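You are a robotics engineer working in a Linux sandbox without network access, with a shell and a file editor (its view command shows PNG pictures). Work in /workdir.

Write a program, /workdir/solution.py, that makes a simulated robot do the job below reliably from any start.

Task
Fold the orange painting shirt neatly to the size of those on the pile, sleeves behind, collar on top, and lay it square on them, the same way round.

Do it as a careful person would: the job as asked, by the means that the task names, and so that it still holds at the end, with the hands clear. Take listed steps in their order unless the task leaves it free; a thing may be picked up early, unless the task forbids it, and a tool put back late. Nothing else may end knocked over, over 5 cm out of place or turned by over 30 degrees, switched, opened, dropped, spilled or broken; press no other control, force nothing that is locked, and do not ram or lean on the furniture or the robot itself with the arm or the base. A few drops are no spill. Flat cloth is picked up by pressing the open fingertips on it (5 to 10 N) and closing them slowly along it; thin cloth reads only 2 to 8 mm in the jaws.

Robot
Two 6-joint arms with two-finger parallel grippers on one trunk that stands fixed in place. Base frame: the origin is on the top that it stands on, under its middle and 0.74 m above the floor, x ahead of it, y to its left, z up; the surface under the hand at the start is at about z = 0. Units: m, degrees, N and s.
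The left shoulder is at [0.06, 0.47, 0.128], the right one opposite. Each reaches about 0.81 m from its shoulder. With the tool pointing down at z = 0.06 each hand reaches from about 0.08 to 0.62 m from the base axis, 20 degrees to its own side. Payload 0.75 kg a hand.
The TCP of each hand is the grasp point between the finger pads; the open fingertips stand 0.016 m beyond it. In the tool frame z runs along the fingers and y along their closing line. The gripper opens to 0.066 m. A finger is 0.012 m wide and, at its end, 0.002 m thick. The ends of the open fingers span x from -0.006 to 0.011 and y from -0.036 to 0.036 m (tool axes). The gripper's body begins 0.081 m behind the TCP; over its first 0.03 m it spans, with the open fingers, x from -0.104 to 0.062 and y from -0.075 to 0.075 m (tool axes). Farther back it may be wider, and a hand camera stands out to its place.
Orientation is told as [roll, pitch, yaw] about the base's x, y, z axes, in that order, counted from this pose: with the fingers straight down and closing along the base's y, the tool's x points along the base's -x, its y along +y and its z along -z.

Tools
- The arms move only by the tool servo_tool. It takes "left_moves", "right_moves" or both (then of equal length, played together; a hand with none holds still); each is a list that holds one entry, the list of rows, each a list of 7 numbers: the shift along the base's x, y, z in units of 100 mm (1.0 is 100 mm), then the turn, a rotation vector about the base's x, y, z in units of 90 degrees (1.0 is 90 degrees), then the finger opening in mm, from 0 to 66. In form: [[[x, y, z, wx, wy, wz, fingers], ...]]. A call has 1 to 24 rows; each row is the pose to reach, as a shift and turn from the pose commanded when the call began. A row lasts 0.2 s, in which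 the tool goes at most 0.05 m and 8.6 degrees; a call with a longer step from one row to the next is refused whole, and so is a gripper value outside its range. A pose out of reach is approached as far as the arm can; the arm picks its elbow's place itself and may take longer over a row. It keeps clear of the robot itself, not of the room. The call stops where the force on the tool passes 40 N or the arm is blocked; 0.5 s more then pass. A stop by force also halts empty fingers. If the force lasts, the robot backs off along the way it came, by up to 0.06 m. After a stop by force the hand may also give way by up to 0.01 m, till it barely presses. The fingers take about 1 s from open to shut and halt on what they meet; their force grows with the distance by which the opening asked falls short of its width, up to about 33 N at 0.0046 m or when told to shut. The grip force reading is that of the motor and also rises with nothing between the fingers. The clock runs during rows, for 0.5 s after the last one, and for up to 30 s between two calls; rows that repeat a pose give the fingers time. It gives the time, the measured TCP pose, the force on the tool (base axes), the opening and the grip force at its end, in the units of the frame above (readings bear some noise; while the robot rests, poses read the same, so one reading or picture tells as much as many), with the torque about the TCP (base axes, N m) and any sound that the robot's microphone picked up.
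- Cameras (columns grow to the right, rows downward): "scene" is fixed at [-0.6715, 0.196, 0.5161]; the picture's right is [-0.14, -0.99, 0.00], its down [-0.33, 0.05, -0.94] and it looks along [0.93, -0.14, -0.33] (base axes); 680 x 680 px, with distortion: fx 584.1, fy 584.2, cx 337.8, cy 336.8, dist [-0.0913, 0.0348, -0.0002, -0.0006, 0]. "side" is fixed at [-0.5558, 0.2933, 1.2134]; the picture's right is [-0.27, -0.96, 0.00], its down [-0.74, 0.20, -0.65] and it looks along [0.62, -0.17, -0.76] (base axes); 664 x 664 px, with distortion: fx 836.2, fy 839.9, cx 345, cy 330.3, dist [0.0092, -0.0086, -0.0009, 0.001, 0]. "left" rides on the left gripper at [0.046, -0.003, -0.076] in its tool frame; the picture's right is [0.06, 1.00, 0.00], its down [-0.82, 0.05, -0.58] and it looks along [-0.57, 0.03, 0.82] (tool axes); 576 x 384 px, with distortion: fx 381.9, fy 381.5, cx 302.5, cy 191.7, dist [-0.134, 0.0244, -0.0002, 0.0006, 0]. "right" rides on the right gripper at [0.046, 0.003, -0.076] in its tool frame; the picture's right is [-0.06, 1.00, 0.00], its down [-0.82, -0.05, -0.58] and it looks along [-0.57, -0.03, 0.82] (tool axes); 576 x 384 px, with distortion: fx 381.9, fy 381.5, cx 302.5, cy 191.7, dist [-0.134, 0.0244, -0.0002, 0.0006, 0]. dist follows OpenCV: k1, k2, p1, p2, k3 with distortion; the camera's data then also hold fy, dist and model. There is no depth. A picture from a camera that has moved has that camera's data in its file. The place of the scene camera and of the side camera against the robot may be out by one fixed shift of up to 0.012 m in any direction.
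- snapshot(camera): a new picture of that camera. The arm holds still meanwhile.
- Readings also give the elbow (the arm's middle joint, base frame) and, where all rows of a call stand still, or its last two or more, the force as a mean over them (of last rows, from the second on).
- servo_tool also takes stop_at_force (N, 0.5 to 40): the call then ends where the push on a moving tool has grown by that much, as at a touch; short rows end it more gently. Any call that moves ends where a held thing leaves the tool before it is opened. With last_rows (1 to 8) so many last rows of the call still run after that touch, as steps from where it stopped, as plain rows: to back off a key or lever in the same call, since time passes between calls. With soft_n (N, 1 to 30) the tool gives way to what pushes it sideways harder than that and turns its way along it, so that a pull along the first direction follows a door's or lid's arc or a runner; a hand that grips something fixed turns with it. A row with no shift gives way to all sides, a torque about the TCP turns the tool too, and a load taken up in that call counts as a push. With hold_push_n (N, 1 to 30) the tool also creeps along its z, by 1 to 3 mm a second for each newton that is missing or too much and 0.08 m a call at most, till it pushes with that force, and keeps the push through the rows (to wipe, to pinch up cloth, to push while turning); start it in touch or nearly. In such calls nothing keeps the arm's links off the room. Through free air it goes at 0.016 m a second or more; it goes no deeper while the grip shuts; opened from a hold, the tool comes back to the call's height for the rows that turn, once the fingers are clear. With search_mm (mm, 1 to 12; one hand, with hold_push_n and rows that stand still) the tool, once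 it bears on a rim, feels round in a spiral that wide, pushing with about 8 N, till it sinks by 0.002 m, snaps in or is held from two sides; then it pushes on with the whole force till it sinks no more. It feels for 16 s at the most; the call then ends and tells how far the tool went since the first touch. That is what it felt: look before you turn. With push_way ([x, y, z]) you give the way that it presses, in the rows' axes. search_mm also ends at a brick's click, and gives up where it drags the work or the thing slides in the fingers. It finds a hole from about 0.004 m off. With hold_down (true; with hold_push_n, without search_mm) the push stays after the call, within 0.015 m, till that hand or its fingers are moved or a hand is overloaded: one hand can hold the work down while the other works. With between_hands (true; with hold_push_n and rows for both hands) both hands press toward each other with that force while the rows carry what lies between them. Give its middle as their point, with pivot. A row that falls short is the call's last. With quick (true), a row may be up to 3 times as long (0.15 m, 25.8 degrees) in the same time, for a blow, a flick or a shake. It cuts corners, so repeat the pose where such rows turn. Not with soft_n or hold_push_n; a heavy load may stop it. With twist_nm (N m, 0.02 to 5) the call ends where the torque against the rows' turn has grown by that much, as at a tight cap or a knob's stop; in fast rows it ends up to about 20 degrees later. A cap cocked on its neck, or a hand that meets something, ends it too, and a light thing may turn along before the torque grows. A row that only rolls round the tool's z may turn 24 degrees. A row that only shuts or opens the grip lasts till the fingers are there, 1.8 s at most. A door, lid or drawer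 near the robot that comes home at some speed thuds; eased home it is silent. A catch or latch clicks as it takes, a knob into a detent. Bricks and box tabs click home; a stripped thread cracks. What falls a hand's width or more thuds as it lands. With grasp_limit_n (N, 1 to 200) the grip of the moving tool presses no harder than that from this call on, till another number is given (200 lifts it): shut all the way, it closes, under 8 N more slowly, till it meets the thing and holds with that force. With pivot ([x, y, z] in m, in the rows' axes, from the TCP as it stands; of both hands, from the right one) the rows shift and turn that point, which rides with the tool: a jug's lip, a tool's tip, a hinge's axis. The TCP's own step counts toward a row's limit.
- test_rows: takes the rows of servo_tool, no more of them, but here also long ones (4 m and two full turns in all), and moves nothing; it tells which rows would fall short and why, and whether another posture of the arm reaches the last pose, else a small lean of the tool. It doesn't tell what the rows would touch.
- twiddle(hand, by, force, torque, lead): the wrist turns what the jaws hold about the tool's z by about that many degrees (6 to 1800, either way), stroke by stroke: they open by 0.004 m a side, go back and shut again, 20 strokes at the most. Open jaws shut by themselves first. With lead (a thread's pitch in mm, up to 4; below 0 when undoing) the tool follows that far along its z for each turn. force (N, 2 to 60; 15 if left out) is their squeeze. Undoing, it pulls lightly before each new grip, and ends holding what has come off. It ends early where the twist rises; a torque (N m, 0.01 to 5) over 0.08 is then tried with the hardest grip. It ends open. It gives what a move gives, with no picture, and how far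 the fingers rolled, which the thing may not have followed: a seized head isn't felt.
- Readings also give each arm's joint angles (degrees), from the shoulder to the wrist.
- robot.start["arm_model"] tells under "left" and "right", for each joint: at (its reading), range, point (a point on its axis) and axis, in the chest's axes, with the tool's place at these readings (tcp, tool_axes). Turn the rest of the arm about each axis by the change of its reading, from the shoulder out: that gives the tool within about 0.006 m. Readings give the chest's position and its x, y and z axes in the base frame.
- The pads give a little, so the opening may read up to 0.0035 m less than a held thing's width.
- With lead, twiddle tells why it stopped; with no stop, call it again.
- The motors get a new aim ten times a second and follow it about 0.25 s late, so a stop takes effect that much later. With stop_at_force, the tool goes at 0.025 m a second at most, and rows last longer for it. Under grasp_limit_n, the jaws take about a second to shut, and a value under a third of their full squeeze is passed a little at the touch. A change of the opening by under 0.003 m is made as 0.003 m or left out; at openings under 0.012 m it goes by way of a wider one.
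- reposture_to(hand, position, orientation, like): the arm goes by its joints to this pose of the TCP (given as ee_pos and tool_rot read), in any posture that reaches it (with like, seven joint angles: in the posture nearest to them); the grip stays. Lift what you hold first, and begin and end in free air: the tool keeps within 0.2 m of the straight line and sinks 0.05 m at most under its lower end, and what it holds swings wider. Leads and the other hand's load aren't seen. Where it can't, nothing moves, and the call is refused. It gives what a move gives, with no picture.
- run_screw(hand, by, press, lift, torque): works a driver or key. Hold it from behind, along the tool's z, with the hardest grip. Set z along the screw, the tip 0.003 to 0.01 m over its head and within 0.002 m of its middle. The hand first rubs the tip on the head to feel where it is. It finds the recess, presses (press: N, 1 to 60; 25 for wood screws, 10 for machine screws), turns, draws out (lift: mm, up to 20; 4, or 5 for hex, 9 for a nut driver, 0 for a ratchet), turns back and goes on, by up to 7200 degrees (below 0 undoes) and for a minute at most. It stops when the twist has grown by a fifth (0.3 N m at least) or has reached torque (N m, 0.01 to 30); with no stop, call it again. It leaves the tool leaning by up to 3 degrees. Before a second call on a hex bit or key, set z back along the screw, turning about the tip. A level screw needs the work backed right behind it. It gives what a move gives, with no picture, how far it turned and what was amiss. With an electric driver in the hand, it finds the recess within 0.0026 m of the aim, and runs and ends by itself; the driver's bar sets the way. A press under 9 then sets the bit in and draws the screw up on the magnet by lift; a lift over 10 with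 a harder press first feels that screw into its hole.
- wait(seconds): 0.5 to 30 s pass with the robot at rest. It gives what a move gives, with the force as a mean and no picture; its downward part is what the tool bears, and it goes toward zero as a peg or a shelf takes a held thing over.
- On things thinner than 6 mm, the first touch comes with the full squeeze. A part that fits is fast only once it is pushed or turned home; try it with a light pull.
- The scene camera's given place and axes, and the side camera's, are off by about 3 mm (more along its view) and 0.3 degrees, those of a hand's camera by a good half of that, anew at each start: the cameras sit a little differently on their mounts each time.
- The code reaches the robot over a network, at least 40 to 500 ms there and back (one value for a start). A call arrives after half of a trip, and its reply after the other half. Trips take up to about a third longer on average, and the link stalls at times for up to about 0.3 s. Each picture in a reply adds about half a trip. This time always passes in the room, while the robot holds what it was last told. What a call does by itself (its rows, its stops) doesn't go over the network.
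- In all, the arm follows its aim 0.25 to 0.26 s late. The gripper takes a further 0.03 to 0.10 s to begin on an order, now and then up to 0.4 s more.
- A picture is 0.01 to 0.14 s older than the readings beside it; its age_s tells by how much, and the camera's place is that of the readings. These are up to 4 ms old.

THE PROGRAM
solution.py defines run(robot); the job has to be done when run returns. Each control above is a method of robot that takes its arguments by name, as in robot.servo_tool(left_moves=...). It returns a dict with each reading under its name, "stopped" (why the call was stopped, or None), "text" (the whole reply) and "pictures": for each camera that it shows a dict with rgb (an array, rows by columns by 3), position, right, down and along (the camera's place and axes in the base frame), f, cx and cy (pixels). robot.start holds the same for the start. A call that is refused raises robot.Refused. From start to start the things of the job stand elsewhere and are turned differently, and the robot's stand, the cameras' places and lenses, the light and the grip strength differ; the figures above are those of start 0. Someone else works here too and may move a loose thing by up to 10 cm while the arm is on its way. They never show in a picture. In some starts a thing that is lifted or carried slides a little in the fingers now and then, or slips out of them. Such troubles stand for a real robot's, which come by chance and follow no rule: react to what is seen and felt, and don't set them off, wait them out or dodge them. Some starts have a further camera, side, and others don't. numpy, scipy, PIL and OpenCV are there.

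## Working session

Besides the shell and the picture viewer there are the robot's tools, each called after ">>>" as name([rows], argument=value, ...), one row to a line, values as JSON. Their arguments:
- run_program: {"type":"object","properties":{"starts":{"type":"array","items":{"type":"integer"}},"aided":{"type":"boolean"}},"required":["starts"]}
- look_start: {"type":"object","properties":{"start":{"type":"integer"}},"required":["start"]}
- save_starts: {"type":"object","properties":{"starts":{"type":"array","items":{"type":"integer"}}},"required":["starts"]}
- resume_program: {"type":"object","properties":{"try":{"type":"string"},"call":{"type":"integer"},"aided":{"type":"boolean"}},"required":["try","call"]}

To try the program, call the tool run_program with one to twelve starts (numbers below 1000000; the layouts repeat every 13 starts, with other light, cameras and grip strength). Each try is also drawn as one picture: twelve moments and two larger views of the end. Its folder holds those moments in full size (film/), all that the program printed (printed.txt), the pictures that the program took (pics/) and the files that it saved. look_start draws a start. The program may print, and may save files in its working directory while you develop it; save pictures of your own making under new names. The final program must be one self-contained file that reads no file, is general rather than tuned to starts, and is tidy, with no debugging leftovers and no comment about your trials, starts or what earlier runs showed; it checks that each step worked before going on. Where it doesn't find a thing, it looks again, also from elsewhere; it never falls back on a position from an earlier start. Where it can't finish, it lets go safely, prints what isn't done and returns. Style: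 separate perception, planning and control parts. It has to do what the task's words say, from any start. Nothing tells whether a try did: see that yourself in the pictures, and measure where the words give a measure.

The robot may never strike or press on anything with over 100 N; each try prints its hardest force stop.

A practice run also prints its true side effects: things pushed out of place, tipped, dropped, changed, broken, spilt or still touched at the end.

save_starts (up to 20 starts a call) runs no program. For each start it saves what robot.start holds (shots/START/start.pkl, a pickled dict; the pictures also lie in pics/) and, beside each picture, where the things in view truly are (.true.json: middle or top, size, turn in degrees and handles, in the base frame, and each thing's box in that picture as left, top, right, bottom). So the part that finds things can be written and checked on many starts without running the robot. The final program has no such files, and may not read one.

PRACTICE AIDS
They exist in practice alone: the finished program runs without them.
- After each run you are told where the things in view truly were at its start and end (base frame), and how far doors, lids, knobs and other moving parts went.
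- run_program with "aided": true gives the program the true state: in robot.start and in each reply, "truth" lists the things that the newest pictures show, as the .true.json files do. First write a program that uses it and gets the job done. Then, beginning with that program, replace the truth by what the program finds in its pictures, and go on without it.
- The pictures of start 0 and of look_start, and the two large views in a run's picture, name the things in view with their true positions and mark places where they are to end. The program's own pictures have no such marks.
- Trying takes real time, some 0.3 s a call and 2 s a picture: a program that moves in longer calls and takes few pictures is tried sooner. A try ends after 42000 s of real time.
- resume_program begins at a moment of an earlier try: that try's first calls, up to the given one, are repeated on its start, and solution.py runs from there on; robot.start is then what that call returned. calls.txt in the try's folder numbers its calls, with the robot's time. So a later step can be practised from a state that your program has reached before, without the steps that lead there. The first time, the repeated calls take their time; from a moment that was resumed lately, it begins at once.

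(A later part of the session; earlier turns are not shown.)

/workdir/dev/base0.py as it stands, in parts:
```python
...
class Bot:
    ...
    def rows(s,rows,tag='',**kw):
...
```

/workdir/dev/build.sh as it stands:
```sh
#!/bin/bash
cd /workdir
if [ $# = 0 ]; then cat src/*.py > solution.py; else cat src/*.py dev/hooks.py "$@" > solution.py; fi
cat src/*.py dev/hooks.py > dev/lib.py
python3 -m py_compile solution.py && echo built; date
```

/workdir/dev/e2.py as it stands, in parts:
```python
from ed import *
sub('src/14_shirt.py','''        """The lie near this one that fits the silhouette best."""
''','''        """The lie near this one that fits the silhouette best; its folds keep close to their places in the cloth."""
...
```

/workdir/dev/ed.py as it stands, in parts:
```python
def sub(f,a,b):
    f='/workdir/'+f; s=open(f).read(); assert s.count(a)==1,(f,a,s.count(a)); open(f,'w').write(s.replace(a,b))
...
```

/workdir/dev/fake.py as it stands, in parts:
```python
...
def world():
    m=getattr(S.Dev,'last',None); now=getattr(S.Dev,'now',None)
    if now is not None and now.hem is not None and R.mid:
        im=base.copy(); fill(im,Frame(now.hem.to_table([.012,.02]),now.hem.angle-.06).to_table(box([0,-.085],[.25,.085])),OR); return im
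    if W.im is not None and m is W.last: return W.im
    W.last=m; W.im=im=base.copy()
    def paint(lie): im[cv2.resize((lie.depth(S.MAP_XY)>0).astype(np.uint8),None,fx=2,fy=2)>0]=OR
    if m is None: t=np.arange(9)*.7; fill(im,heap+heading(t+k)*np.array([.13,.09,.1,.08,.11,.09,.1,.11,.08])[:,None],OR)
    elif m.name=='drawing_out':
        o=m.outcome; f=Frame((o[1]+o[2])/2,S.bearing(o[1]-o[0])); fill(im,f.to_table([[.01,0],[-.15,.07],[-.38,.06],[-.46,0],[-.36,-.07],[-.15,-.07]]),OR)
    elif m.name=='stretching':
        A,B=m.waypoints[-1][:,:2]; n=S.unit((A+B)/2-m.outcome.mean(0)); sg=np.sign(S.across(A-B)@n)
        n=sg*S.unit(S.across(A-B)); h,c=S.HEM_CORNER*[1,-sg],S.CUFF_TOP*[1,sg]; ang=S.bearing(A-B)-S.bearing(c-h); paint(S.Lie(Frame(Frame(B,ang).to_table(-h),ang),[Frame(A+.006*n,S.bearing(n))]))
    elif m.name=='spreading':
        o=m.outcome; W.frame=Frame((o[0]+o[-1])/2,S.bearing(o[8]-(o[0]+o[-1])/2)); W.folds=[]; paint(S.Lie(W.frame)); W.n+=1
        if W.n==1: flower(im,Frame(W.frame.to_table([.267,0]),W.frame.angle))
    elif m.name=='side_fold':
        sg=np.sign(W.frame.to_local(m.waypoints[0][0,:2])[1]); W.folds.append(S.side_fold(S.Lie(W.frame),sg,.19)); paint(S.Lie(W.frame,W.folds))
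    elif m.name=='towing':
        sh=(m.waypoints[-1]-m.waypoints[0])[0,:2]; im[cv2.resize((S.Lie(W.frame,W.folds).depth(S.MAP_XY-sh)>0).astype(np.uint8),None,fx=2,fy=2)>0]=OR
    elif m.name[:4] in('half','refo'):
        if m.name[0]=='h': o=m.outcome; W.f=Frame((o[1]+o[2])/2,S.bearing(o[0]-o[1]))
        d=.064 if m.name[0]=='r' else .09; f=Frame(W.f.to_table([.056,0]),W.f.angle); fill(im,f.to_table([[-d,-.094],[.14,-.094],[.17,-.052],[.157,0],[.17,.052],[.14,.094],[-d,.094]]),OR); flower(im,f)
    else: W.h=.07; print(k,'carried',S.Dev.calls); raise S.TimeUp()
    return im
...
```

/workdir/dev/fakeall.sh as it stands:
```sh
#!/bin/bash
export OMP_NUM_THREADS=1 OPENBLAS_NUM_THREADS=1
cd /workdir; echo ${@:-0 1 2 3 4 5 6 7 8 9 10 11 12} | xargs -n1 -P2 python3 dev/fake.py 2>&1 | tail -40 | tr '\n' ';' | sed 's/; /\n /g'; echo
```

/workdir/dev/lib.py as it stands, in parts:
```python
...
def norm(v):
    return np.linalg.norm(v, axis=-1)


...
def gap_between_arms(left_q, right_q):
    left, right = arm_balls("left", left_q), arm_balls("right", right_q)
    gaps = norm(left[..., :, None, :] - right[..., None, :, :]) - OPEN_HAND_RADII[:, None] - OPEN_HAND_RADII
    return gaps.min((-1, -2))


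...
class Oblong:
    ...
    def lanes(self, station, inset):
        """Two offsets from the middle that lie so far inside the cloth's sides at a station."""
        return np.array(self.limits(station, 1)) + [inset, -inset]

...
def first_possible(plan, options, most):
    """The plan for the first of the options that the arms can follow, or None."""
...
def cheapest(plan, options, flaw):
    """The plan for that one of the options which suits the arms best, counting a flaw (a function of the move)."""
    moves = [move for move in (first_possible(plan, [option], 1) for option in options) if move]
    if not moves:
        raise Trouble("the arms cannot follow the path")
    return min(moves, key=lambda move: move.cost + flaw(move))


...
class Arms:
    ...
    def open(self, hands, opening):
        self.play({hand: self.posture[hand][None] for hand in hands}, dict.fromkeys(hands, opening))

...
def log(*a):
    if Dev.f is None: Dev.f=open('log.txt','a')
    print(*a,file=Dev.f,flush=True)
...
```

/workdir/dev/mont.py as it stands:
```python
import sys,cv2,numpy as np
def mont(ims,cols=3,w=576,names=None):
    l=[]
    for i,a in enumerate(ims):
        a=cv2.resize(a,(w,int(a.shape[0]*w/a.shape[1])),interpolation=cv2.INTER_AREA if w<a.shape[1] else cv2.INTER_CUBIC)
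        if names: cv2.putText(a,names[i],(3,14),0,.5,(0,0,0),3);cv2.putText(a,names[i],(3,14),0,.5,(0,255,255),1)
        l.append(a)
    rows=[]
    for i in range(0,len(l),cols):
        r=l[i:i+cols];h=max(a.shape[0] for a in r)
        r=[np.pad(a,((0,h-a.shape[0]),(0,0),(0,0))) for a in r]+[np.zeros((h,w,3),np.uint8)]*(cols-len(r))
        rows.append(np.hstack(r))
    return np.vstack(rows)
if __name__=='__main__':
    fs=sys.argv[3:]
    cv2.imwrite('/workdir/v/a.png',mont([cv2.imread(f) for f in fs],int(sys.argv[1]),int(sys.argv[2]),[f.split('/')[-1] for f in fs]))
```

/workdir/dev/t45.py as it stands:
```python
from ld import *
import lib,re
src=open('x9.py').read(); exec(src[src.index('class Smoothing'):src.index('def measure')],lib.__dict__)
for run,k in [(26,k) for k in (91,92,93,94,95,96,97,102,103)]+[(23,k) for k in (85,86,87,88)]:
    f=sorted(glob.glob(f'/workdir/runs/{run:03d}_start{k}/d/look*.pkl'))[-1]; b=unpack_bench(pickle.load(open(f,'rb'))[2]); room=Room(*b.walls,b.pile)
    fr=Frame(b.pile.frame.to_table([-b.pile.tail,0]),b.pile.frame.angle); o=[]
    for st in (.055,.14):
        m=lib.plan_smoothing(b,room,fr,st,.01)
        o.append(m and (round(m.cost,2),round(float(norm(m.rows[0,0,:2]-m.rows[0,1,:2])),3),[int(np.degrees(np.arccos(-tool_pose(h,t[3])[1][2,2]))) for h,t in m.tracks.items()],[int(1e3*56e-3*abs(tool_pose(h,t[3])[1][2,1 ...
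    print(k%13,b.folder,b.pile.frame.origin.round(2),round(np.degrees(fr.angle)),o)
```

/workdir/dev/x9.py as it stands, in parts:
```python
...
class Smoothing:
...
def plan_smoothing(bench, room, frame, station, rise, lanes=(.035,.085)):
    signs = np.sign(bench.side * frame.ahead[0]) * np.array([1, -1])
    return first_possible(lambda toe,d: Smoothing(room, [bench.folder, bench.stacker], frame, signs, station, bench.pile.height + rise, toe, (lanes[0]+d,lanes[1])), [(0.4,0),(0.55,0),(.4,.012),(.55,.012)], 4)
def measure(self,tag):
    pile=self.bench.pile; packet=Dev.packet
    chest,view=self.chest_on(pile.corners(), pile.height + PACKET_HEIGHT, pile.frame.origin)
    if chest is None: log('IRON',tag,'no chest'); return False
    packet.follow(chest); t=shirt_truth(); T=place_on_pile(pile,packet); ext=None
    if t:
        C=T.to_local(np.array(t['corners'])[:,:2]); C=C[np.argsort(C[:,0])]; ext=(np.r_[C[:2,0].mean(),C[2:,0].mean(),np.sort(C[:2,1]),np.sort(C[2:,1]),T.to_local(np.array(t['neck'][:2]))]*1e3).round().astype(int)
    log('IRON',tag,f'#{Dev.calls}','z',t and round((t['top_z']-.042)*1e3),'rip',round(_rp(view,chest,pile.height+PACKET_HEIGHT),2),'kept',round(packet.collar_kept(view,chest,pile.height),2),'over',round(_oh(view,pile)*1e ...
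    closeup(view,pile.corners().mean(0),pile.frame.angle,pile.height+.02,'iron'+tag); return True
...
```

```bash
cd /workdir/dev; python3 - <<'EOF'
s=open('x9.py').read()
a=s.index('    return first_possible(lambda toe,d'); b=s.index('def measure')
s=s[:a]+'''    try: return cheapest(lambda toe,d: Smoothing(room, [bench.folder, bench.stacker], frame, signs, station, bench.pile.height + rise, toe, (lanes[0]+d,lanes[1])), itertools.product((.25,.45),(0.005,.015,.025)), lambda m: 15*norm(m.rows[0,0,:2]-m.rows[0,1,:2])+100*max(.028-gap_between_arms(m.tracks['left'],m.tracks['right']).min(),0))
    except Trouble: return None
'''+s[b:]
open('x9.py','w').write(s)
EOF
./py t45.py 2>&1 | sed 's/np.float64//g'; rm -f log.txt
```

```text
0 left [ 0.18 -0.16] 7 [((0.09), 0.08, [35, 35], [0, 0], 0.035), ((0.07), 0.08, [35, 35], [0, 0], 0.035)]
1 left [ 0.07 -0.25] -9 [((6.71), 0.1, [35, 14], [0, 12], 0.013), ((1.4), 0.1, [34, 2], [0, 0], 0.017)]
2 right [0.27 0.23] 168 [((0.06), 0.08, [35, 35], [0, 0], 0.035), ((0.23), 0.08, [35, 26], [0, 0], 0.029)]
3 left [ 0.23 -0.33] 27 [((0.36), 0.08, [63, 25], [0, 0], 0.044), ((0.13), 0.08, [53, 25], [0, 0], 0.039)]
4 left [ 0.22 -0.21] -27 [((0.34), 0.08, [37, 37], [0, 0], 0.031), ((1.55), 0.08, [69, 19], [2, 0], 0.037)]
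5 right [0.2  0.29] -145 [((1.53), 0.1, [64, 2], [2, 0], 0.029), ((0.42), 0.12, [34, 2], [0, 0], 0.034)]
6 right [0.29 0.26] -177 [((0.11), 0.08, [44, 30], [0, 0], 0.037), ((0.24), 0.1, [35, 10], [0, 0], 0.036)]
11 right [0.22 0.21] 173 [((0.07), 0.08, [35, 35], [0, 0], 0.035), ((0.23), 0.1, [35, 9], [0, 0], 0.034)]
12 right [0.16 0.25] -150 [((0.77), 0.1, [39, 23], [0, 0], 0.02), ((0.2), 0.1, [34, 10], [0, 0], 0.033)]
7 left [ 0.13 -0.25] 8 [((0.57), 0.1, [35, 5], [0, 0], 0.029), ((0.06), 0.08, [35, 35], [0, 0], 0.035)]
8 left [ 0.22 -0.29] 12 [((0.09), 0.08, [44, 30], [0, 0], 0.037), ((0.11), 0.08, [48, 30], [0, 0], 0.04)]
9 left [ 0.21 -0.28] -18 [((0.56), 0.08, [52, 22], [0, 0], 0.03), ((1.65), 0.12, [69, 9], [2, 0], 0.067)]
10 left [ 0.15 -0.29] 29 [((0.61), 0.08, [44, 19], [0, 0], 0.03), ((0.06), 0.08, [35, 35], [0, 0], 0.035)]
```

```bash
cd /workdir/dev; sed -i "s/else: W.h=.07; print(k,'carried',S.Dev.calls); raise S.TimeUp()/else:\n        W.h=.07; print(k,'carried',S.Dev.calls)\n        if not os.environ.get('ON'): raise S.TimeUp()/" fake.py; ./build.sh dev/x9.py; ON=1 ./fakeall.sh 0 6; grep -hE '^(IRON|REJ|STACKED|KEPT|LETGO)' /tmp/runs/fake_start{0,6}/log.txt | cut -c1-150 | head -30
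```

```text
built
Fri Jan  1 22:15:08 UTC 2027
/workdir/solution.py:891: RuntimeWarning: invalid value encountered in scalar divide
  return seam / self.seam - (shadow - self.shadow);/workdir/solution.py:891: RuntimeWarning: invalid value encountered in scalar divide
  return seam / self.seam - (shadow - self.shadow);0 carried 172;0 carried 214;0 carried 349;The shirt lies on the pile.;0 ok 55;6 carried 172;6 carried 214;6 carried 360;6 carried 402;dev time limit;6 ok 70;
KEPT nan
REJECTED the shirt does not lie square on the pile
KEPT nan
IRON 0 #175 z None rip 0.12 kept nan over 4 ext None flower [50.  0.] 0.0
IRONPLAN 0.11 [np.float64(36.0), np.float64(39.0)]
KEPT nan
IRON 55h6 #181 z None rip 0.12 kept nan over 4 ext None flower [50.  0.] -0.0
IRONPLAN 0.07 [np.float64(36.0), np.float64(36.0)]
KEPT nan
IRON 140h6 #187 z None rip 0.11 kept nan over 4 ext None flower [50.  0.] 0.0
LETGO solution.Trouble: the shirt does not lie square on the pile
KEPT nan
STACKED 23 None
KEPT nan
IRON 0 #352 z None rip 0.11 kept nan over 3 ext None flower [61.  1.] -0.0
IRONPLAN 0.1 [np.float64(36.0), np.float64(39.0)]
KEPT nan
IRON 55h19 #358 z None rip 0.09 kept nan over 3 ext None flower [61.  1.] 0.0
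IRONPLAN 0.11 [np.float64(36.0), np.float64(39.0)]
KEPT nan
IRON 55h8 #364 z None rip 0.09 kept nan over 3 ext None flower [61.  1.] 0.0
KEPT nan
REJECTED the shirt does not lie square on the pile
KEPT nan
IRON 0 #175 z None rip 0.12 kept nan over 5 ext None flower [49.  0.] 0.0
IRONPLAN 0.16 [np.float64(54.0), np.float64(31.0)]
KEPT nan
IRON 55h6 #181 z None rip 0.13 kept nan over 6 ext None flower [49.  0.] 0.0
IRONPLAN 0.19 [np.float64(39.0), np.float64(34.0)]
KEPT nan
```

```bash
cd /workdir/dev; python3 - <<'EOF'
from ed import *
sub('src/14_shirt.py','return seam / self.seam - (shadow','return seam / max(self.seam, 0.005) - (shadow')
EOF
./build.sh dev/x9.py; cd ..; cat runs/026_start*/log.txt | grep -E '^(LETGO|STACKED)' | cut -c1-70 | sed 's/STACKED.*/STACKED/' | sort | uniq -c; for d in runs/026_start*; do echo -n "${d#*start}: "; grep -E '^(PACKET|STACKED|LETGO|MOVE (half|refo|carr))' $d/log.txt | sed -E 's/^PACKET (.)[a-z]* (.)[a-z]* .* L 0.([0-9]+) W 0.([0-9]+) bulge 0.0([0-9]+) .* skew (-?)0.0([0-9]+) stray 0.0([0-9]+).*/[\1\2 L\3 W\4 b\5 s\6\7 y\8]/; s/^MOVE (.).*/\1/; s/^STACKED.*/OK|/; s/^LETGO.*again//; s/^LETGO.*(.{8})$/x(\1)|/' | tr '\n' ' '; echo; done
```

```text
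built
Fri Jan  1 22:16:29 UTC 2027
      3 LETGO <run_path>.Trouble: a move was cut short (it fell short)
      1 LETGO <run_path>.Trouble: a side did not stay folded in
      9 LETGO <run_path>.Trouble: again
      3 LETGO <run_path>.Trouble: its chest is not smooth
      3 LETGO <run_path>.Trouble: the shirt is not folded like the others
      1 LETGO <run_path>.Trouble: the sides are not folded to the pile's width
     16 STACKED
102: h [TT L236 W193 b03 s03 y03] c c c x(t smooth)| h h [TT L238 W179 b02 s07 y12] c OK|  h h [TF L235 W185 b03 s01 y06] r [TT L241 W188 b03 s01 y06] c OK| 
103: x(olded in)| x('s width)| 
105: h h [TF L224 W177 b03 s08 y15] r [TF L244 W185 b03 s-06 y04] r [TT L232 W193 b03 s07 y07] c c x(l short))| c OK|  h h [TF L235 W189 b03 s01 y07] r [TF L236 W189 b02 s02 y07] r [TT L236 W188 b03 s00 y09] c x(t smooth)| 
106: h [TT L231 W184 b02 s-14 y02] c OK|  h h [TT L236 W188 b04 s-07 y06] c OK|  
109: h [FT L234 W202 b22 s13 y01] x(e others)| h h [TT L224 W180 b02 s-05 y06] c OK| 
91: h h [TF L237 W198 b03 s29 y05] r [TT L222 W198 b02 s-17 y16] c OK|  h h [TF L231 W187 b05 s24 y03] r [TT L229 W193 b03 s-15 y09] c c OK| 
92: x(l short))| h h [TT L243 W199 b02 s14 y03] c OK| 
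93: h [TT L243 W189 b02 s07 y02] c OK|  h [TT L235 W188 b04 s01 y03] c OK|  h [TT L235 W194 b01 s01 y05] c OK| 
94: h h [TT L237 W197 b02 s03 y01] c x(t smooth)| h h [TT L219 W182 b05 s-00 y18] c c OK|  h h [TT L233 W183 b04 s09 y06] c OK| 
95: x(l short))| h h [TF L216 W196 b08 s-17 y09] c OK| 
96: h [TF L228 W203 b05 s41 y03] r [TF L239 W210 b06 s46 y05] r [TF L243 W211 b06 s48 y09] x(e others)| 
97: h [TT L238 W195 b02 s-01 y05] c OK|  h h [TF L222 W194 b08 s-21 y10] r [FT L235 W211 b06 s02 y07] x(e others)| 
```

>>> run_program(starts=[98,99,100,101,104,107,108,200,201,206,207,210], aided=true)

```text
start 98: the program ran to its end; ended at 1178 s after 537 calls; force stops 0; side effects: none; picture: runs/027_start98/film.png
truly, at the start (base frame, m): orange painting shirt middle [0.145, 0.095, 0.028], its own corners (two of the hem, then the upper outer ends) [[0.087, 0.125, 0.002], [0.098, 0.034, 0.002], [0.122, 0.001, 0.001], [0.118, 0.184, 0.001]], the middle of its top edge [0.239, 0.055, 0.002], 21% lying open; folded orange shirt middle [0.192, -0.236, 0.031], turned -80.0 degrees; folded orange shirt middle [0.203, -0.224, 0.01], turned -83.0 degrees
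truly, at the end (base frame, m): orange painting shirt middle [0.233, 0.261, 0.013], its own corners (two of the hem, then the upper outer ends) [[0.261, 0.161, 0.036], [0.053, 0.097, 0.014], [0.198, 0.106, 0.003], [0.314, 0.516, 0.001]], the middle of its top edge [0.231, 0.343, 0.002], 39% lying open; folded orange shirt middle [0.194, -0.261, 0.031], turned -81.0 degrees; folded orange shirt middle [0.205, -0.25, 0.01], turned -83.0 degrees
dev time limit

start 99: the program ran to its end; ended at 1129 s after 473 calls; force stops 0; side effects: none; picture: runs/027_start99/film.png
truly, at the start (base frame, m): orange painting shirt middle [0.234, 0.05, 0.028], its own corners (two of the hem, then the upper outer ends) [[0.173, 0.074, 0.002], [0.193, -0.016, 0.002], [0.22, -0.046, 0.001], [0.198, 0.136, 0.001]], the middle of its top edge [0.331, 0.02, 0.002], 21% lying open; folded orange shirt middle [0.283, -0.279, 0.031], turned -80.0 degrees; folded orange shirt middle [0.294, -0.267, 0.01], turned -82.0 degrees; green paint pot middle [0.273, -0.84, 0.024], turned 90.0 degrees
truly, at the end (base frame, m): orange painting shirt middle [0.286, -0.3, 0.052], its own corners (two of the hem, then the upper outer ends) [[0.343, -0.252, 0.048], [0.363, -0.327, 0.047], [0.304, -0.258, 0.054], [0.32, -0.337, 0.055]], the middle of its top edge [0.399, -0.265, 0.043], 30% lying open; folded orange shirt middle [0.288, -0.299, 0.031], turned -80.0 degrees; folded orange shirt middle [0.299, -0.287, 0.01], turned -83.0 degrees
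The shirt lies on the pile.

start 100: the program ran to its end; ended at 1146 s after 547 calls; force stops 1, the hardest at 44 N; side effects: none; picture: runs/027_start100/film.png
truly, at the start (base frame, m): orange painting shirt middle [0.199, 0.123, 0.028], its own corners (two of the hem, then the upper outer ends) [[0.135, 0.138, 0.002], [0.168, 0.052, 0.002], [0.199, 0.026, 0.001], [0.151, 0.203, 0.001]], the middle of its top edge [0.3, 0.106, 0.002], 21% lying open; folded orange shirt middle [0.279, -0.297, 0.031], turned -108.0 degrees; folded orange shirt middle [0.288, -0.296, 0.01], turned -110.0 degrees; green paint pot middle [0.273, -0.84, 0.024], turned 90.0 degrees
truly, at the end (base frame, m): orange painting shirt middle [0.448, 0.091, 0.012], its own corners (two of the hem, then the upper outer ends) [[0.49, 0.34, 0.008], [0.325, 0.135, 0.002], [0.52, -0.11, 0.001], [0.374, 0.228, 0.001]], the middle of its top edge [0.415, -0.025, 0.002], 37% lying open; folded orange shirt middle [0.279, -0.297, 0.031], turned -108.0 degrees; folded orange shirt middle [0.288, -0.295, 0.01], turned -110.0 degrees
dev time limit

start 101: the program ran to its end; ended at 1161 s after 590 calls; force stops 0; side effects: none; picture: runs/027_start101/film.png
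truly, at the start (base frame, m): orange painting shirt middle [0.189, 0.184, 0.028], its own corners (two of the hem, then the upper outer ends) [[0.124, 0.181, 0.002], [0.179, 0.107, 0.002], [0.216, 0.091, 0.001], [0.121, 0.248, 0.001]], the middle of its top edge [0.291, 0.196, 0.002], 20% lying open; folded orange shirt middle [0.213, -0.253, 0.031], turned -62.0 degrees; folded orange shirt middle [0.22, -0.248, 0.01], turned -65.0 degrees; green paint pot middle [0.273, -0.74, 0.024], turned 90.0 degrees; pink paint pot middle [0.31, -0.81, 0.024], turned 90.0 degrees; red paint pot middle [0.236, -0.81, 0.024], turned 90.0 degrees
truly, at the end (base frame, m): orange painting shirt middle [0.226, 0.178, 0.01], its own corners (two of the hem, then the upper outer ends) [[0.228, 0.018, 0.004], [0.256, 0.016, 0.002], [0.447, 0.169, 0.005], [0.01, 0.285, 0.008]], the middle of its top edge [0.257, 0.336, 0.002], 68% lying open; folded orange shirt middle [0.203, -0.235, 0.031], turned -66.0 degrees; folded orange shirt middle [0.21, -0.228, 0.01], turned -69.0 degrees
dev time limit

start 104: the program ran to its end; ended at 1168 s after 509 calls; force stops 0; side effects: none; picture: runs/027_start104/film.png
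truly, at the start (base frame, m): orange painting shirt middle [0.197, 0.194, 0.028], its own corners (two of the hem, then the upper outer ends) [[0.133, 0.184, 0.002], [0.195, 0.116, 0.002], [0.234, 0.104, 0.001], [0.123, 0.25, 0.001]], the middle of its top edge [0.297, 0.217, 0.002], 20% lying open; green paint pot middle [0.273, -0.74, 0.024], turned 90.0 degrees; folded orange shirt middle [0.241, -0.158, 0.031], turned -83.0 degrees; folded orange shirt middle [0.253, -0.148, 0.01], turned -86.0 degrees
truly, at the end (base frame, m): orange painting shirt middle [0.427, 0.243, 0.006], its own corners (two of the hem, then the upper outer ends) [[0.32, 0.478, 0.011], [0.196, 0.194, 0.013], [0.427, -0.031, 0.003], [0.592, 0.421, 0.001]], the middle of its top edge [0.423, 0.227, 0.002], 73% lying open; folded orange shirt middle [0.24, -0.175, 0.031], turned -95.0 degrees; folded orange shirt middle [0.253, -0.149, 0.01], turned -86.0 degrees
dev time limit

start 107: the program ran to its end; ended at 1078 s after 438 calls; force stops 0; side effects: none; picture: runs/027_start107/film.png
truly, at the start (base frame, m): orange painting shirt middle [0.189, 0.07, 0.028], its own corners (two of the hem, then the upper outer ends) [[0.124, 0.071, 0.002], [0.173, -0.006, 0.002], [0.21, -0.025, 0.001], [0.126, 0.138, 0.001]], the middle of its top edge [0.291, 0.074, 0.002], 20% lying open; folded orange shirt middle [0.29, -0.299, 0.031], turned -64.0 degrees; folded orange shirt middle [0.297, -0.294, 0.01], turned -66.0 degrees
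truly, at the end (base frame, m): orange painting shirt middle [0.293, -0.299, 0.053], its own corners (two of the hem, then the upper outer ends) [[0.344, -0.248, 0.049], [0.389, -0.3, 0.045], [0.304, -0.28, 0.046], [0.334, -0.328, 0.059]], the middle of its top edge [0.394, -0.241, 0.041], 29% lying open; folded orange shirt middle [0.29, -0.297, 0.031], turned -64.0 degrees; folded orange shirt middle [0.297, -0.292, 0.01], turned -66.0 degrees
The shirt lies on the pile.

start 108: the program ran to its end; ended at 1002 s after 406 calls; force stops 0; side effects: none; picture: runs/027_start108/film.png
truly, at the start (base frame, m): orange painting shirt middle [0.222, 0.113, 0.028], its own corners (two of the hem, then the upper outer ends) [[0.169, 0.152, 0.002], [0.166, 0.06, 0.002], [0.186, 0.024, 0.001], [0.209, 0.206, 0.001]], the middle of its top edge [0.309, 0.06, 0.002], 20% lying open; folded orange shirt middle [0.28, -0.243, 0.031], turned -118.0 degrees; folded orange shirt middle [0.289, -0.24, 0.01], turned -120.0 degrees
truly, at the end (base frame, m): orange painting shirt middle [0.275, -0.233, 0.052], its own corners (two of the hem, then the upper outer ends) [[0.349, -0.226, 0.05], [0.326, -0.3, 0.047], [0.24, -0.34, 0.053], [0.293, -0.248, 0.046]], the middle of its top edge [0.384, -0.285, 0.043], 32% lying open; folded orange shirt middle [0.28, -0.244, 0.031], turned -117.0 degrees; folded orange shirt middle [0.289, -0.24, 0.01], turned -120.0 degrees
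The shirt lies on the pile.

start 200: the program ran to its end; ended at 1108 s after 467 calls; force stops 0; side effects: none; picture: runs/027_start200/film.png
truly, at the start (base frame, m): orange painting shirt middle [0.203, -0.112, 0.028], its own corners (two of the hem, then the upper outer ends) [[0.266, -0.129, 0.002], [0.237, -0.042, 0.002], [0.206, -0.016, 0.001], [0.248, -0.194, 0.001]], the middle of its top edge [0.103, -0.092, 0.002], 20% lying open; folded orange shirt middle [0.15, 0.251, 0.031], turned 124.0 degrees; orange paint pot middle [0.299, 0.79, 0.024], turned -90.0 degrees; folded orange shirt middle [0.146, 0.245, 0.01], turned 122.0 degrees; black paint pot middle [0.225, 0.79, 0.024], turned -90.0 degrees
truly, at the end (base frame, m): orange painting shirt middle [0.204, -0.166, 0.005], its own corners (two of the hem, then the upper outer ends) [[0.389, 0.02, 0.004], [0.102, 0.051, 0.008], [-0.039, -0.248, 0.006], [0.424, -0.31, -0.005]], the middle of its top edge [0.194, -0.241, 0.008], 83% lying open; folded orange shirt middle [0.148, 0.255, 0.031], turned 125.0 degrees; folded orange shirt middle [0.145, 0.247, 0.01], turned 122.0 degrees
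dev time limit

start 201: the program ran to its end; ended at 1174 s after 478 calls; force stops 1, the hardest at 40 N; side effects: none; picture: runs/027_start201/film.png
truly, at the start (base frame, m): orange painting shirt middle [0.215, -0.26, 0.028], its own corners (two of the hem, then the upper outer ends) [[0.28, -0.268, 0.002], [0.238, -0.186, 0.002], [0.204, -0.165, 0.001], [0.272, -0.335, 0.001]], the middle of its top edge [0.113, -0.256, 0.002], 20% lying open; folded orange shirt middle [0.219, 0.263, 0.031], turned 93.0 degrees; folded orange shirt middle [0.208, 0.257, 0.01], turned 90.0 degrees
truly, at the end (base frame, m): orange painting shirt middle [0.22, -0.129, 0.006], its own corners (two of the hem, then the upper outer ends) [[0.096, 0.128, 0.009], [0.359, 0.008, 0.002], [0.298, -0.346, 0.009], [0.369, -0.093, 0.005]], the middle of its top edge [0.21, -0.303, 0.01], 59% lying open; folded orange shirt middle [0.218, 0.267, 0.031], turned 92.0 degrees; folded orange shirt middle [0.208, 0.262, 0.01], turned 89.0 degrees
dev time limit

start 206: the program ran to its end; ended at 1012 s after 445 calls; force stops 0; side effects: none; picture: runs/027_start206/film.png
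truly, at the start (base frame, m): orange painting shirt middle [0.194, -0.232, 0.028], its own corners (two of the hem, then the upper outer ends) [[0.259, -0.242, 0.002], [0.22, -0.159, 0.002], [0.186, -0.136, 0.001], [0.248, -0.308, 0.001]], the middle of its top edge [0.093, -0.224, 0.002], 20% lying open; orange paint pot middle [0.349, 0.74, 0.024], turned -90.0 degrees; black paint pot middle [0.275, 0.74, 0.024], turned -90.0 degrees; blue paint pot middle [0.201, 0.74, 0.024], turned -90.0 degrees; teal paint pot middle [0.312, 0.81, 0.024], turned -90.0 degrees; folded orange shirt middle [0.154, 0.21, 0.031], turned 77.0 degrees; folded orange shirt middle [0.145, 0.211, 0.01], turned 74.0 degrees; yellow paint pot middle [0.238, 0.81, 0.024], turned -90.0 degrees; green paint pot middle [0.127, 0.74, 0.024], turned -90.0 degrees
truly, at the end (base frame, m): orange painting shirt middle [0.174, 0.215, 0.053], its own corners (two of the hem, then the upper outer ends) [[0.089, 0.152, 0.048], [0.091, 0.269, 0.049], [0.162, 0.192, 0.054], [0.22, 0.192, 0.047]], the middle of its top edge [0.054, 0.224, 0.043], 29% lying open; folded orange shirt middle [0.157, 0.218, 0.031], turned 85.0 degrees; folded orange shirt middle [0.146, 0.22, 0.01], turned 81.0 degrees
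The shirt lies on the pile.

start 207: the program ran to its end; ended at 1135 s after 438 calls; force stops 0; side effects: none; picture: runs/027_start207/film.png
truly, at the start (base frame, m): orange painting shirt middle [0.223, -0.183, 0.028], its own corners (two of the hem, then the upper outer ends) [[0.285, -0.204, 0.002], [0.26, -0.115, 0.002], [0.23, -0.087, 0.001], [0.264, -0.267, 0.001]], the middle of its top edge [0.124, -0.159, 0.002], 20% lying open; folded orange shirt middle [0.099, 0.221, 0.031], turned 119.0 degrees; folded orange shirt middle [0.093, 0.216, 0.01], turned 116.0 degrees; blue paint pot middle [0.151, 0.79, 0.024], turned -90.0 degrees
truly, at the end (base frame, m): orange painting shirt middle [0.142, -0.2, 0.007], its own corners (two of the hem, then the upper outer ends) [[0.312, 0.0, 0.002], [0.118, -0.011, 0.015], [0.038, -0.328, 0.038], [0.359, -0.309, 0.001]], the middle of its top edge [0.109, -0.365, 0.004], 79% lying open; folded orange shirt middle [0.099, 0.221, 0.031], turned 119.0 degrees; folded orange shirt middle [0.093, 0.216, 0.01], turned 116.0 degrees
dev time limit

start 210: the program ran to its end; ended at 1060 s after 452 calls; force stops 0; side effects: none; picture: runs/027_start210/film.png
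truly, at the start (base frame, m): orange painting shirt middle [0.191, -0.222, 0.028], its own corners (two of the hem, then the upper outer ends) [[0.256, -0.231, 0.002], [0.216, -0.148, 0.002], [0.182, -0.126, 0.001], [0.246, -0.297, 0.001]], the middle of its top edge [0.089, -0.215, 0.002], 21% lying open; orange paint pot middle [0.349, 0.74, 0.024], turned -90.0 degrees; folded orange shirt middle [0.21, 0.249, 0.031], turned 77.0 degrees; black paint pot middle [0.275, 0.74, 0.024], turned -90.0 degrees; folded orange shirt middle [0.2, 0.25, 0.01], turned 74.0 degrees; blue paint pot middle [0.201, 0.74, 0.024], turned -90.0 degrees; yellow paint pot middle [0.238, 0.81, 0.024], turned -90.0 degrees; green paint pot middle [0.127, 0.74, 0.024], turned -90.0 degrees
truly, at the end (base frame, m): orange painting shirt middle [0.204, -0.272, 0.014], its own corners (two of the hem, then the upper outer ends) [[0.288, -0.237, 0.019], [0.298, -0.51, 0.025], [0.25, -0.241, 0.001], [0.099, -0.06, 0.005]], the middle of its top edge [0.187, -0.159, 0.002], 39% lying open; folded orange shirt middle [0.213, 0.252, 0.031], turned 76.0 degrees; folded orange shirt middle [0.202, 0.251, 0.01], turned 73.0 degrees
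dev time limit
```

```bash
cd /workdir; cat > dev/pk.sh <<'EOF'
#!/bin/bash
cd /workdir; cat runs/$1_start*/log.txt | grep -E '^(LETGO|STACKED)' | cut -c1-80 | sed 's/STACKED.*/STACKED/' | sort | uniq -c
for d in runs/$1_start*; do echo -n "${d#*start}: "; grep -E '^(PACKET|STACKED|LETGO|MOVE)' $d/log.txt | sed -E 's/^PACKET (.)[a-z]* (.)[a-z]* .* L 0.([0-9]+) W 0.([0-9]+) bulge 0.0([0-9]+) .* skew (-?)0.0([0-9]+) stray 0.0([0-9]+).*/[\1\2 L\3 W\4 b\5 s\6\7 y\8]/; s/^MOVE spr.*/P/; s/^MOVE side.*/F/;s/^MOVE clear.*/X/; s/^MOVE (.).*/\1/; s/^STACKED.*/OK|/; s/^LETGO.*again//; s/^LETGO.*(.{8})$/x(\1)|/' | tr -d '\n'; echo; done
EOF
chmod +x dev/pk.sh; dev/pk.sh 027; grep -E '^(IRON |REJ|STACKED|dev tr)' runs/027_start*/log.txt | sed 's/runs.027_start//; s/.log.txt//; s/STACKED.*/STACKED/; s/  */ /g' | cut -c1-135
```

```text
      2 LETGO <run_path>.Trouble: a move was cut short (it fell short)
      5 LETGO <run_path>.Trouble: again
      1 LETGO <run_path>.Trouble: its chest and collar do not show on the pile
      1 LETGO <run_path>.Trouble: the cloth slipped out of the fingers
      6 LETGO <run_path>.Trouble: the shirt does not lie square on the pile
      7 LETGO <run_path>.Trouble: the shirt is not folded like the others
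      9 STACKED
100: ddsPPFFth[TT L226 W200 b02 s09 y12]cx(l short))|cx(l short))|cx(the pile)|XddsdsPPFFthh[TT L230 W188 b03 s02 y13]cOK|XddsPddssx( fingers)|dds
101: ddssPPPFFFth[TT L229 W208 b03 s06 y04]cOK|XddsPPFFFthh[TT L220 W204 b02 s-03 y07]cOK|XddssddsdsP
104: ddsPPPPFFth[TF L233 W209 b09 s-01 y07]r[TF L235 W212 b07 s-08 y05]r[FT L224 W217 b05 s-07 y14]x(e others)|ddsdsPFFthh[TF L215 W198 b09 s-34 y06]x(e others)|ddsPPFFth[TF L206 W193 b05 s09 y11]x(e others)|dds
107: ddsPPFFth[TT L229 W189 b03 s02 y10]cx(the pile)|XddsPdsdsdsPPFFthh[TT L212 W184 b05 s11 y15]cOK|
108: ddsPPFFthh[TF L227 W188 b06 s-04 y18]r[TT L231 W198 b04 s12 y15]cx(the pile)|XddsdsPPFFthh[TF L222 W197 b05 s32 y12]r[TT L228 W197 b06 s-11 y15]cOK|
200: ddsPPFFthh[FF L214 W179 b06 s-19 y26]x(e others)|ddsdsPPFFthh[TT L219 W192 b08 s14 y08]cx(the pile)|XdddsdsPPPP
201: ddsPPPFFthhh[TF L234 W187 b03 s03 y06]r[TT L231 W193 b04 s-07 y11]cOK|XddsddsPPFFthh[TF L232 W185 b01 s08 y05]r[FF L230 W189 b18 s-07 y13]x(e others)|ddsdds
206: ddsPPPPPFFth[TT L227 W201 b02 s05 y09]cx(the pile)|XddsPPPdsPPPFFth[TT L230 W196 b02 s-06 y01]cOK|
207: ddsPPFFth[FT L219 W182 b05 s20 y18]x(e others)|ddddsPPPPPdsddsPPPPPdsPP
210: ddsddsddsPPFFthh[TF L238 W187 b02 s10 y10]r[TT L232 W186 b03 s10 y12]cOK|XddsdsPPPdsdsd
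98: ddsPFFth[TT L231 W202 b02 s16 y12]cx(the pile)|XddsPPPPPdsPPPdsPPFFth[TF L235 W211 b04 s-22 y07]r[TF L238 W212 b07 s-09 y08]r[TF L241 W220 b12 s-24 y13]x(e others)|ddsd
99: ddsPPFFth[TT L226 W193 b02 s-06 y09]cx(the pile)|XdddsdsPPPPPdsPPFFthh[TT L228 W190 b06 s-08 y06]cOK|
100:REJECTED its chest and collar do not show on the pile
100:IRON 0 #180 z 48 rip 1.65 kept 0.7 over 15 ext [ 22 216 -101 92 -79 100 217 34] flower [ 66. -15.] 6.7
100:IRON 55h13 #186 z 34 rip 0.99 kept 0.88 over 16 ext [ 16 217 -104 92 -81 104 219 31] flower [ 65. -14.] 8.9
100:IRON 140h13 #192 z 34 rip 0.63 kept 1.19 over 17 ext [ 15 218 -104 92 -88 110 223 30] flower [ 64. -14.] 8.5
100:STACKED
100:IRON 0 #382 z 39 rip 1.01 kept 1.16 over 10 ext [ 15 219 -90 99 -76 111 227 18] flower [71. -3.] 3.4
100:dev trouble a move was cut short (stopped in row 5 (right hand): the force on the tool passed its limit at 44 N (the readings are f
101:STACKED
101:IRON 0 #257 z 35 rip 0.58 kept 0.9 over 9 ext [ 7 214 -92 109 -88 91 219 5] flower [59. -2.] -0.5
101:IRON 55h6 #263 z 28 rip 0.57 kept 0.93 over 11 ext [ 4 212 -90 109 -92 91 220 6] flower [59. 2.] -0.8
101:IRON 140h6 #269 z 30 rip 0.51 kept 1.06 over 11 ext [ 5 212 -90 109 -92 98 222 10] flower [62. 4.] -0.1
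101:STACKED
101:IRON 0 #442 z 39 rip 1.0 kept 1.06 over 6 ext [ 11 212 -99 101 -85 93 218 2] flower [59. -8.] 2.2
101:IRON 55h19 #448 z 35 rip 1.06 kept 1.06 over 26 ext [ 6 209 -67 129 -74 107 214 16] flower [59. 23.] -1.0
101:IRON 55h8 #454 z 32 rip 0.82 kept 1.05 over 35 ext [ 5 209 -58 136 -73 113 214 22] flower [60. 31.] -2.5
107:REJECTED the shirt does not lie square on the pile
107:IRON 0 #163 z 45 rip 1.08 kept 1.09 over 18 ext [ -4 223 -35 114 -86 85 229 5] flower [78. 7.] -3.1
107:IRON 55h13 #169 z 35 rip 1.4 kept 1.11 over 23 ext [ -6 221 -18 114 -84 84 229 5] flower [76. 15.] -8.1
107:IRON 140h13 #175 z 32 rip 0.86 kept 1.2 over 22 ext [ -7 218 -19 114 -109 72 228 -14] flower [77. 13.] -9.4
107:STACKED
107:IRON 0 #421 z 43 rip 1.13 kept 1.09 over 10 ext [ 13 208 -100 86 -85 87 214 13] flower [64. -4.] 6.2
107:IRON 55h6 #427 z 32 rip 0.7 kept 0.94 over 9 ext [ 11 212 -97 87 -82 91 216 14] flower [67. -2.] 4.5
107:IRON 140h6 #433 z 29 rip 0.47 kept 1.13 over 14 ext [ 11 210 -97 87 -89 95 222 8] flower [69. -3.] 3.5
108:REJECTED the shirt does not lie square on the pile
108:IRON 0 #188 z 50 rip 1.07 kept 0.93 over 29 ext [ -11 212 -111 38 -64 109 216 27] flower [76. -8.] 9.2
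108:IRON 55h6 #194 z 36 rip 0.8 kept 1.07 over 29 ext [ -12 216 -118 37 -62 108 217 25] flower [ 79. -15.] 9.0
108:IRON 140h6 #200 z 40 rip 0.67 kept 1.01 over 31 ext [ -9 213 -125 30 -53 119 219 30] flower [ 82. -22.] 11.0
108:STACKED
108:IRON 0 #389 z 42 rip 1.09 kept 1.1 over 13 ext [ 13 212 -102 96 -89 102 228 -3] flower [ 74. -13.] 5.6
108:IRON 55h19 #395 z 34 rip 0.66 kept 1.08 over 19 ext [ 8 214 -94 102 -83 113 226 8] flower [73. -1.] 6.6
108:IRON 55h8 #401 z 32 rip 0.67 kept 1.08 over 21 ext [ 6 214 -91 103 -79 114 224 10] flower [72. 1.] 7.1
200:REJECTED the shirt does not lie square on the pile
200:IRON 0 #312 z 46 rip 1.24 kept 0.9 over 28 ext [ 1 192 -117 66 -85 86 206 -1] flower [52. -6.] 10.6
200:IRON 55h19 #318 z 39 rip 0.84 kept 0.97 over 27 ext [ -1 193 -119 64 -89 86 206 -1] flower [55. -7.] 9.8
200:IRON 55h8 #324 z 37 rip 1.56 kept 1.06 over 35 ext [ 0 196 -123 48 -100 73 209 -18] flower [ 62. -35.] 5.3
201:STACKED
201:IRON 0 #200 z 41 rip 0.83 kept 1.17 over 12 ext [ 15 224 -102 85 -89 83 229 -7] flower [ 69. -11.] -1.0
201:IRON 55h13 #208 z 32 rip 0.54 kept 0.97 over 12 ext [ 17 222 -108 86 -92 86 229 -7] flower [69. -8.] 0.1
201:IRON 140h13 #214 z 33 rip 0.46 kept 1.25 over 22 ext [ 19 226 -111 83 -111 70 233 -29] flower [ 74. -11.] -2.5
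206:REJECTED the shirt does not lie square on the pile
206:IRON 0 #198 z 45 rip 1.38 kept 1.13 over 23 ext [ -14 214 -47 122 -103 70 231 -17] flower [70. 6.] -10.3
206:IRON 55h6 #204 z 38 rip 1.01 kept 1.26 over 25 ext [ -13 213 -62 117 -105 68 228 -18] flower [71. 7.] -8.0
206:IRON 140h6 #210 z 37 rip 0.91 kept 1.27 over 26 ext [ -13 213 -61 117 -101 75 227 -13] flower [71. 13.] -7.2
206:STACKED
206:IRON 0 #428 z 39 rip 1.34 kept 0.95 over 15 ext [ 4 212 -107 92 -89 73 217 -2] flower [67. -7.] -0.2
206:IRON 55h19 #434 z 31 rip 0.81 kept 0.85 over 14 ext [ 2 213 -104 92 -86 73 215 0] flower [68. 2.] 1.8
206:IRON 55h8 #440 z 28 rip 0.73 kept 0.86 over 14 ext [ 2 213 -105 92 -86 75 215 1] flower [68. 2.] 2.6
210:STACKED
210:IRON 0 #255 z 42 rip 1.24 kept 1.13 over 5 ext [ 5 208 -97 92 -98 80 214 -4] flower [74. -0.] 3.1
210:IRON 55h13 #261 z 37 rip 1.0 kept 0.97 over 8 ext [ 4 212 -100 90 -95 79 214 -2] flower [76. 1.] 4.5
210:IRON 140h13 #267 z 34 rip 0.72 kept 0.97 over 8 ext [ 3 215 -99 90 -96 80 218 -3] flower [76. 3.] 4.3
98:REJECTED the shirt does not lie square on the pile
98:IRON 0 #150 z 38 rip 0.67 kept 1.1 over 17 ext [ 8 211 -105 97 -99 91 220 -6] flower [71. -8.] 1.6
98:IRON 55h6 #156 z 35 rip 0.64 kept 1.13 over 22 ext [ 6 211 -111 91 -101 88 219 -6] flower [ 71. -12.] 2.3
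98:IRON 140h6 #162 z 32 rip 0.91 kept 1.07 over 55 ext [ 8 209 -123 63 -132 54 217 -39] flower [ 72. -43.] -2.4
99:REJECTED the shirt does not lie square on the pile
99:IRON 0 #165 z 41 rip 0.81 kept 1.09 over 16 ext [ 5 208 -99 89 -82 97 216 34] flower [71. 1.] 8.1
99:IRON 55h19 #171 z 33 rip 0.58 kept 1.13 over 16 ext [ 5 208 -92 105 -83 97 216 33] flower [69. 11.] 5.0
99:IRON 55h8 #177 z 34 rip 0.8 kept 1.01 over 31 ext [ 5 205 -119 82 -106 75 216 7] flower [ 72. -22.] 3.6
99:STACKED
99:IRON 0 #456 z 43 rip 1.08 kept 0.94 over 17 ext [ 6 211 -106 93 -84 99 216 17] flower [74. -7.] 6.2
99:IRON 55h13 #462 z 33 rip 0.65 kept 0.97 over 17 ext [ 3 213 -105 93 -84 96 216 16] flower [75. -6.] 5.1
99:IRON 140h13 #468 z 28 rip 0.46 kept 1.09 over 18 ext [ 3 215 -104 93 -89 91 219 10] flower [75. -5.] 5.4
```

```bash
cd /workdir/dev; cat pick.py | cut -c1-200; ./py pick.py 27 8 235 'packet|iron0|iron55|iron140' 107 108 200 206 99 100
```

```text
import sys,glob,cv2,re,numpy as np
sys.path.insert(0,'/workdir/dev')
from mont import mont
run=int(sys.argv[1]); cols=int(sys.argv[2]); w=int(sys.argv[3]); pat=sys.argv[4]
fs=[f for k in sys.argv[5:] or ['*'] for f in sorted(glob.glob(f'/workdir/runs/{run:03d}_start{k}/m*.jpg')) if re.search(pat,f.split('/')[-1])]
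cv2.imwrite('/workdir/v/a.png',mont([cv2.imread(f) for f in fs],cols,w,[f.split('start')[1].replace('/m',':')[:-4] for f in fs])); print(len(fs))
44
```

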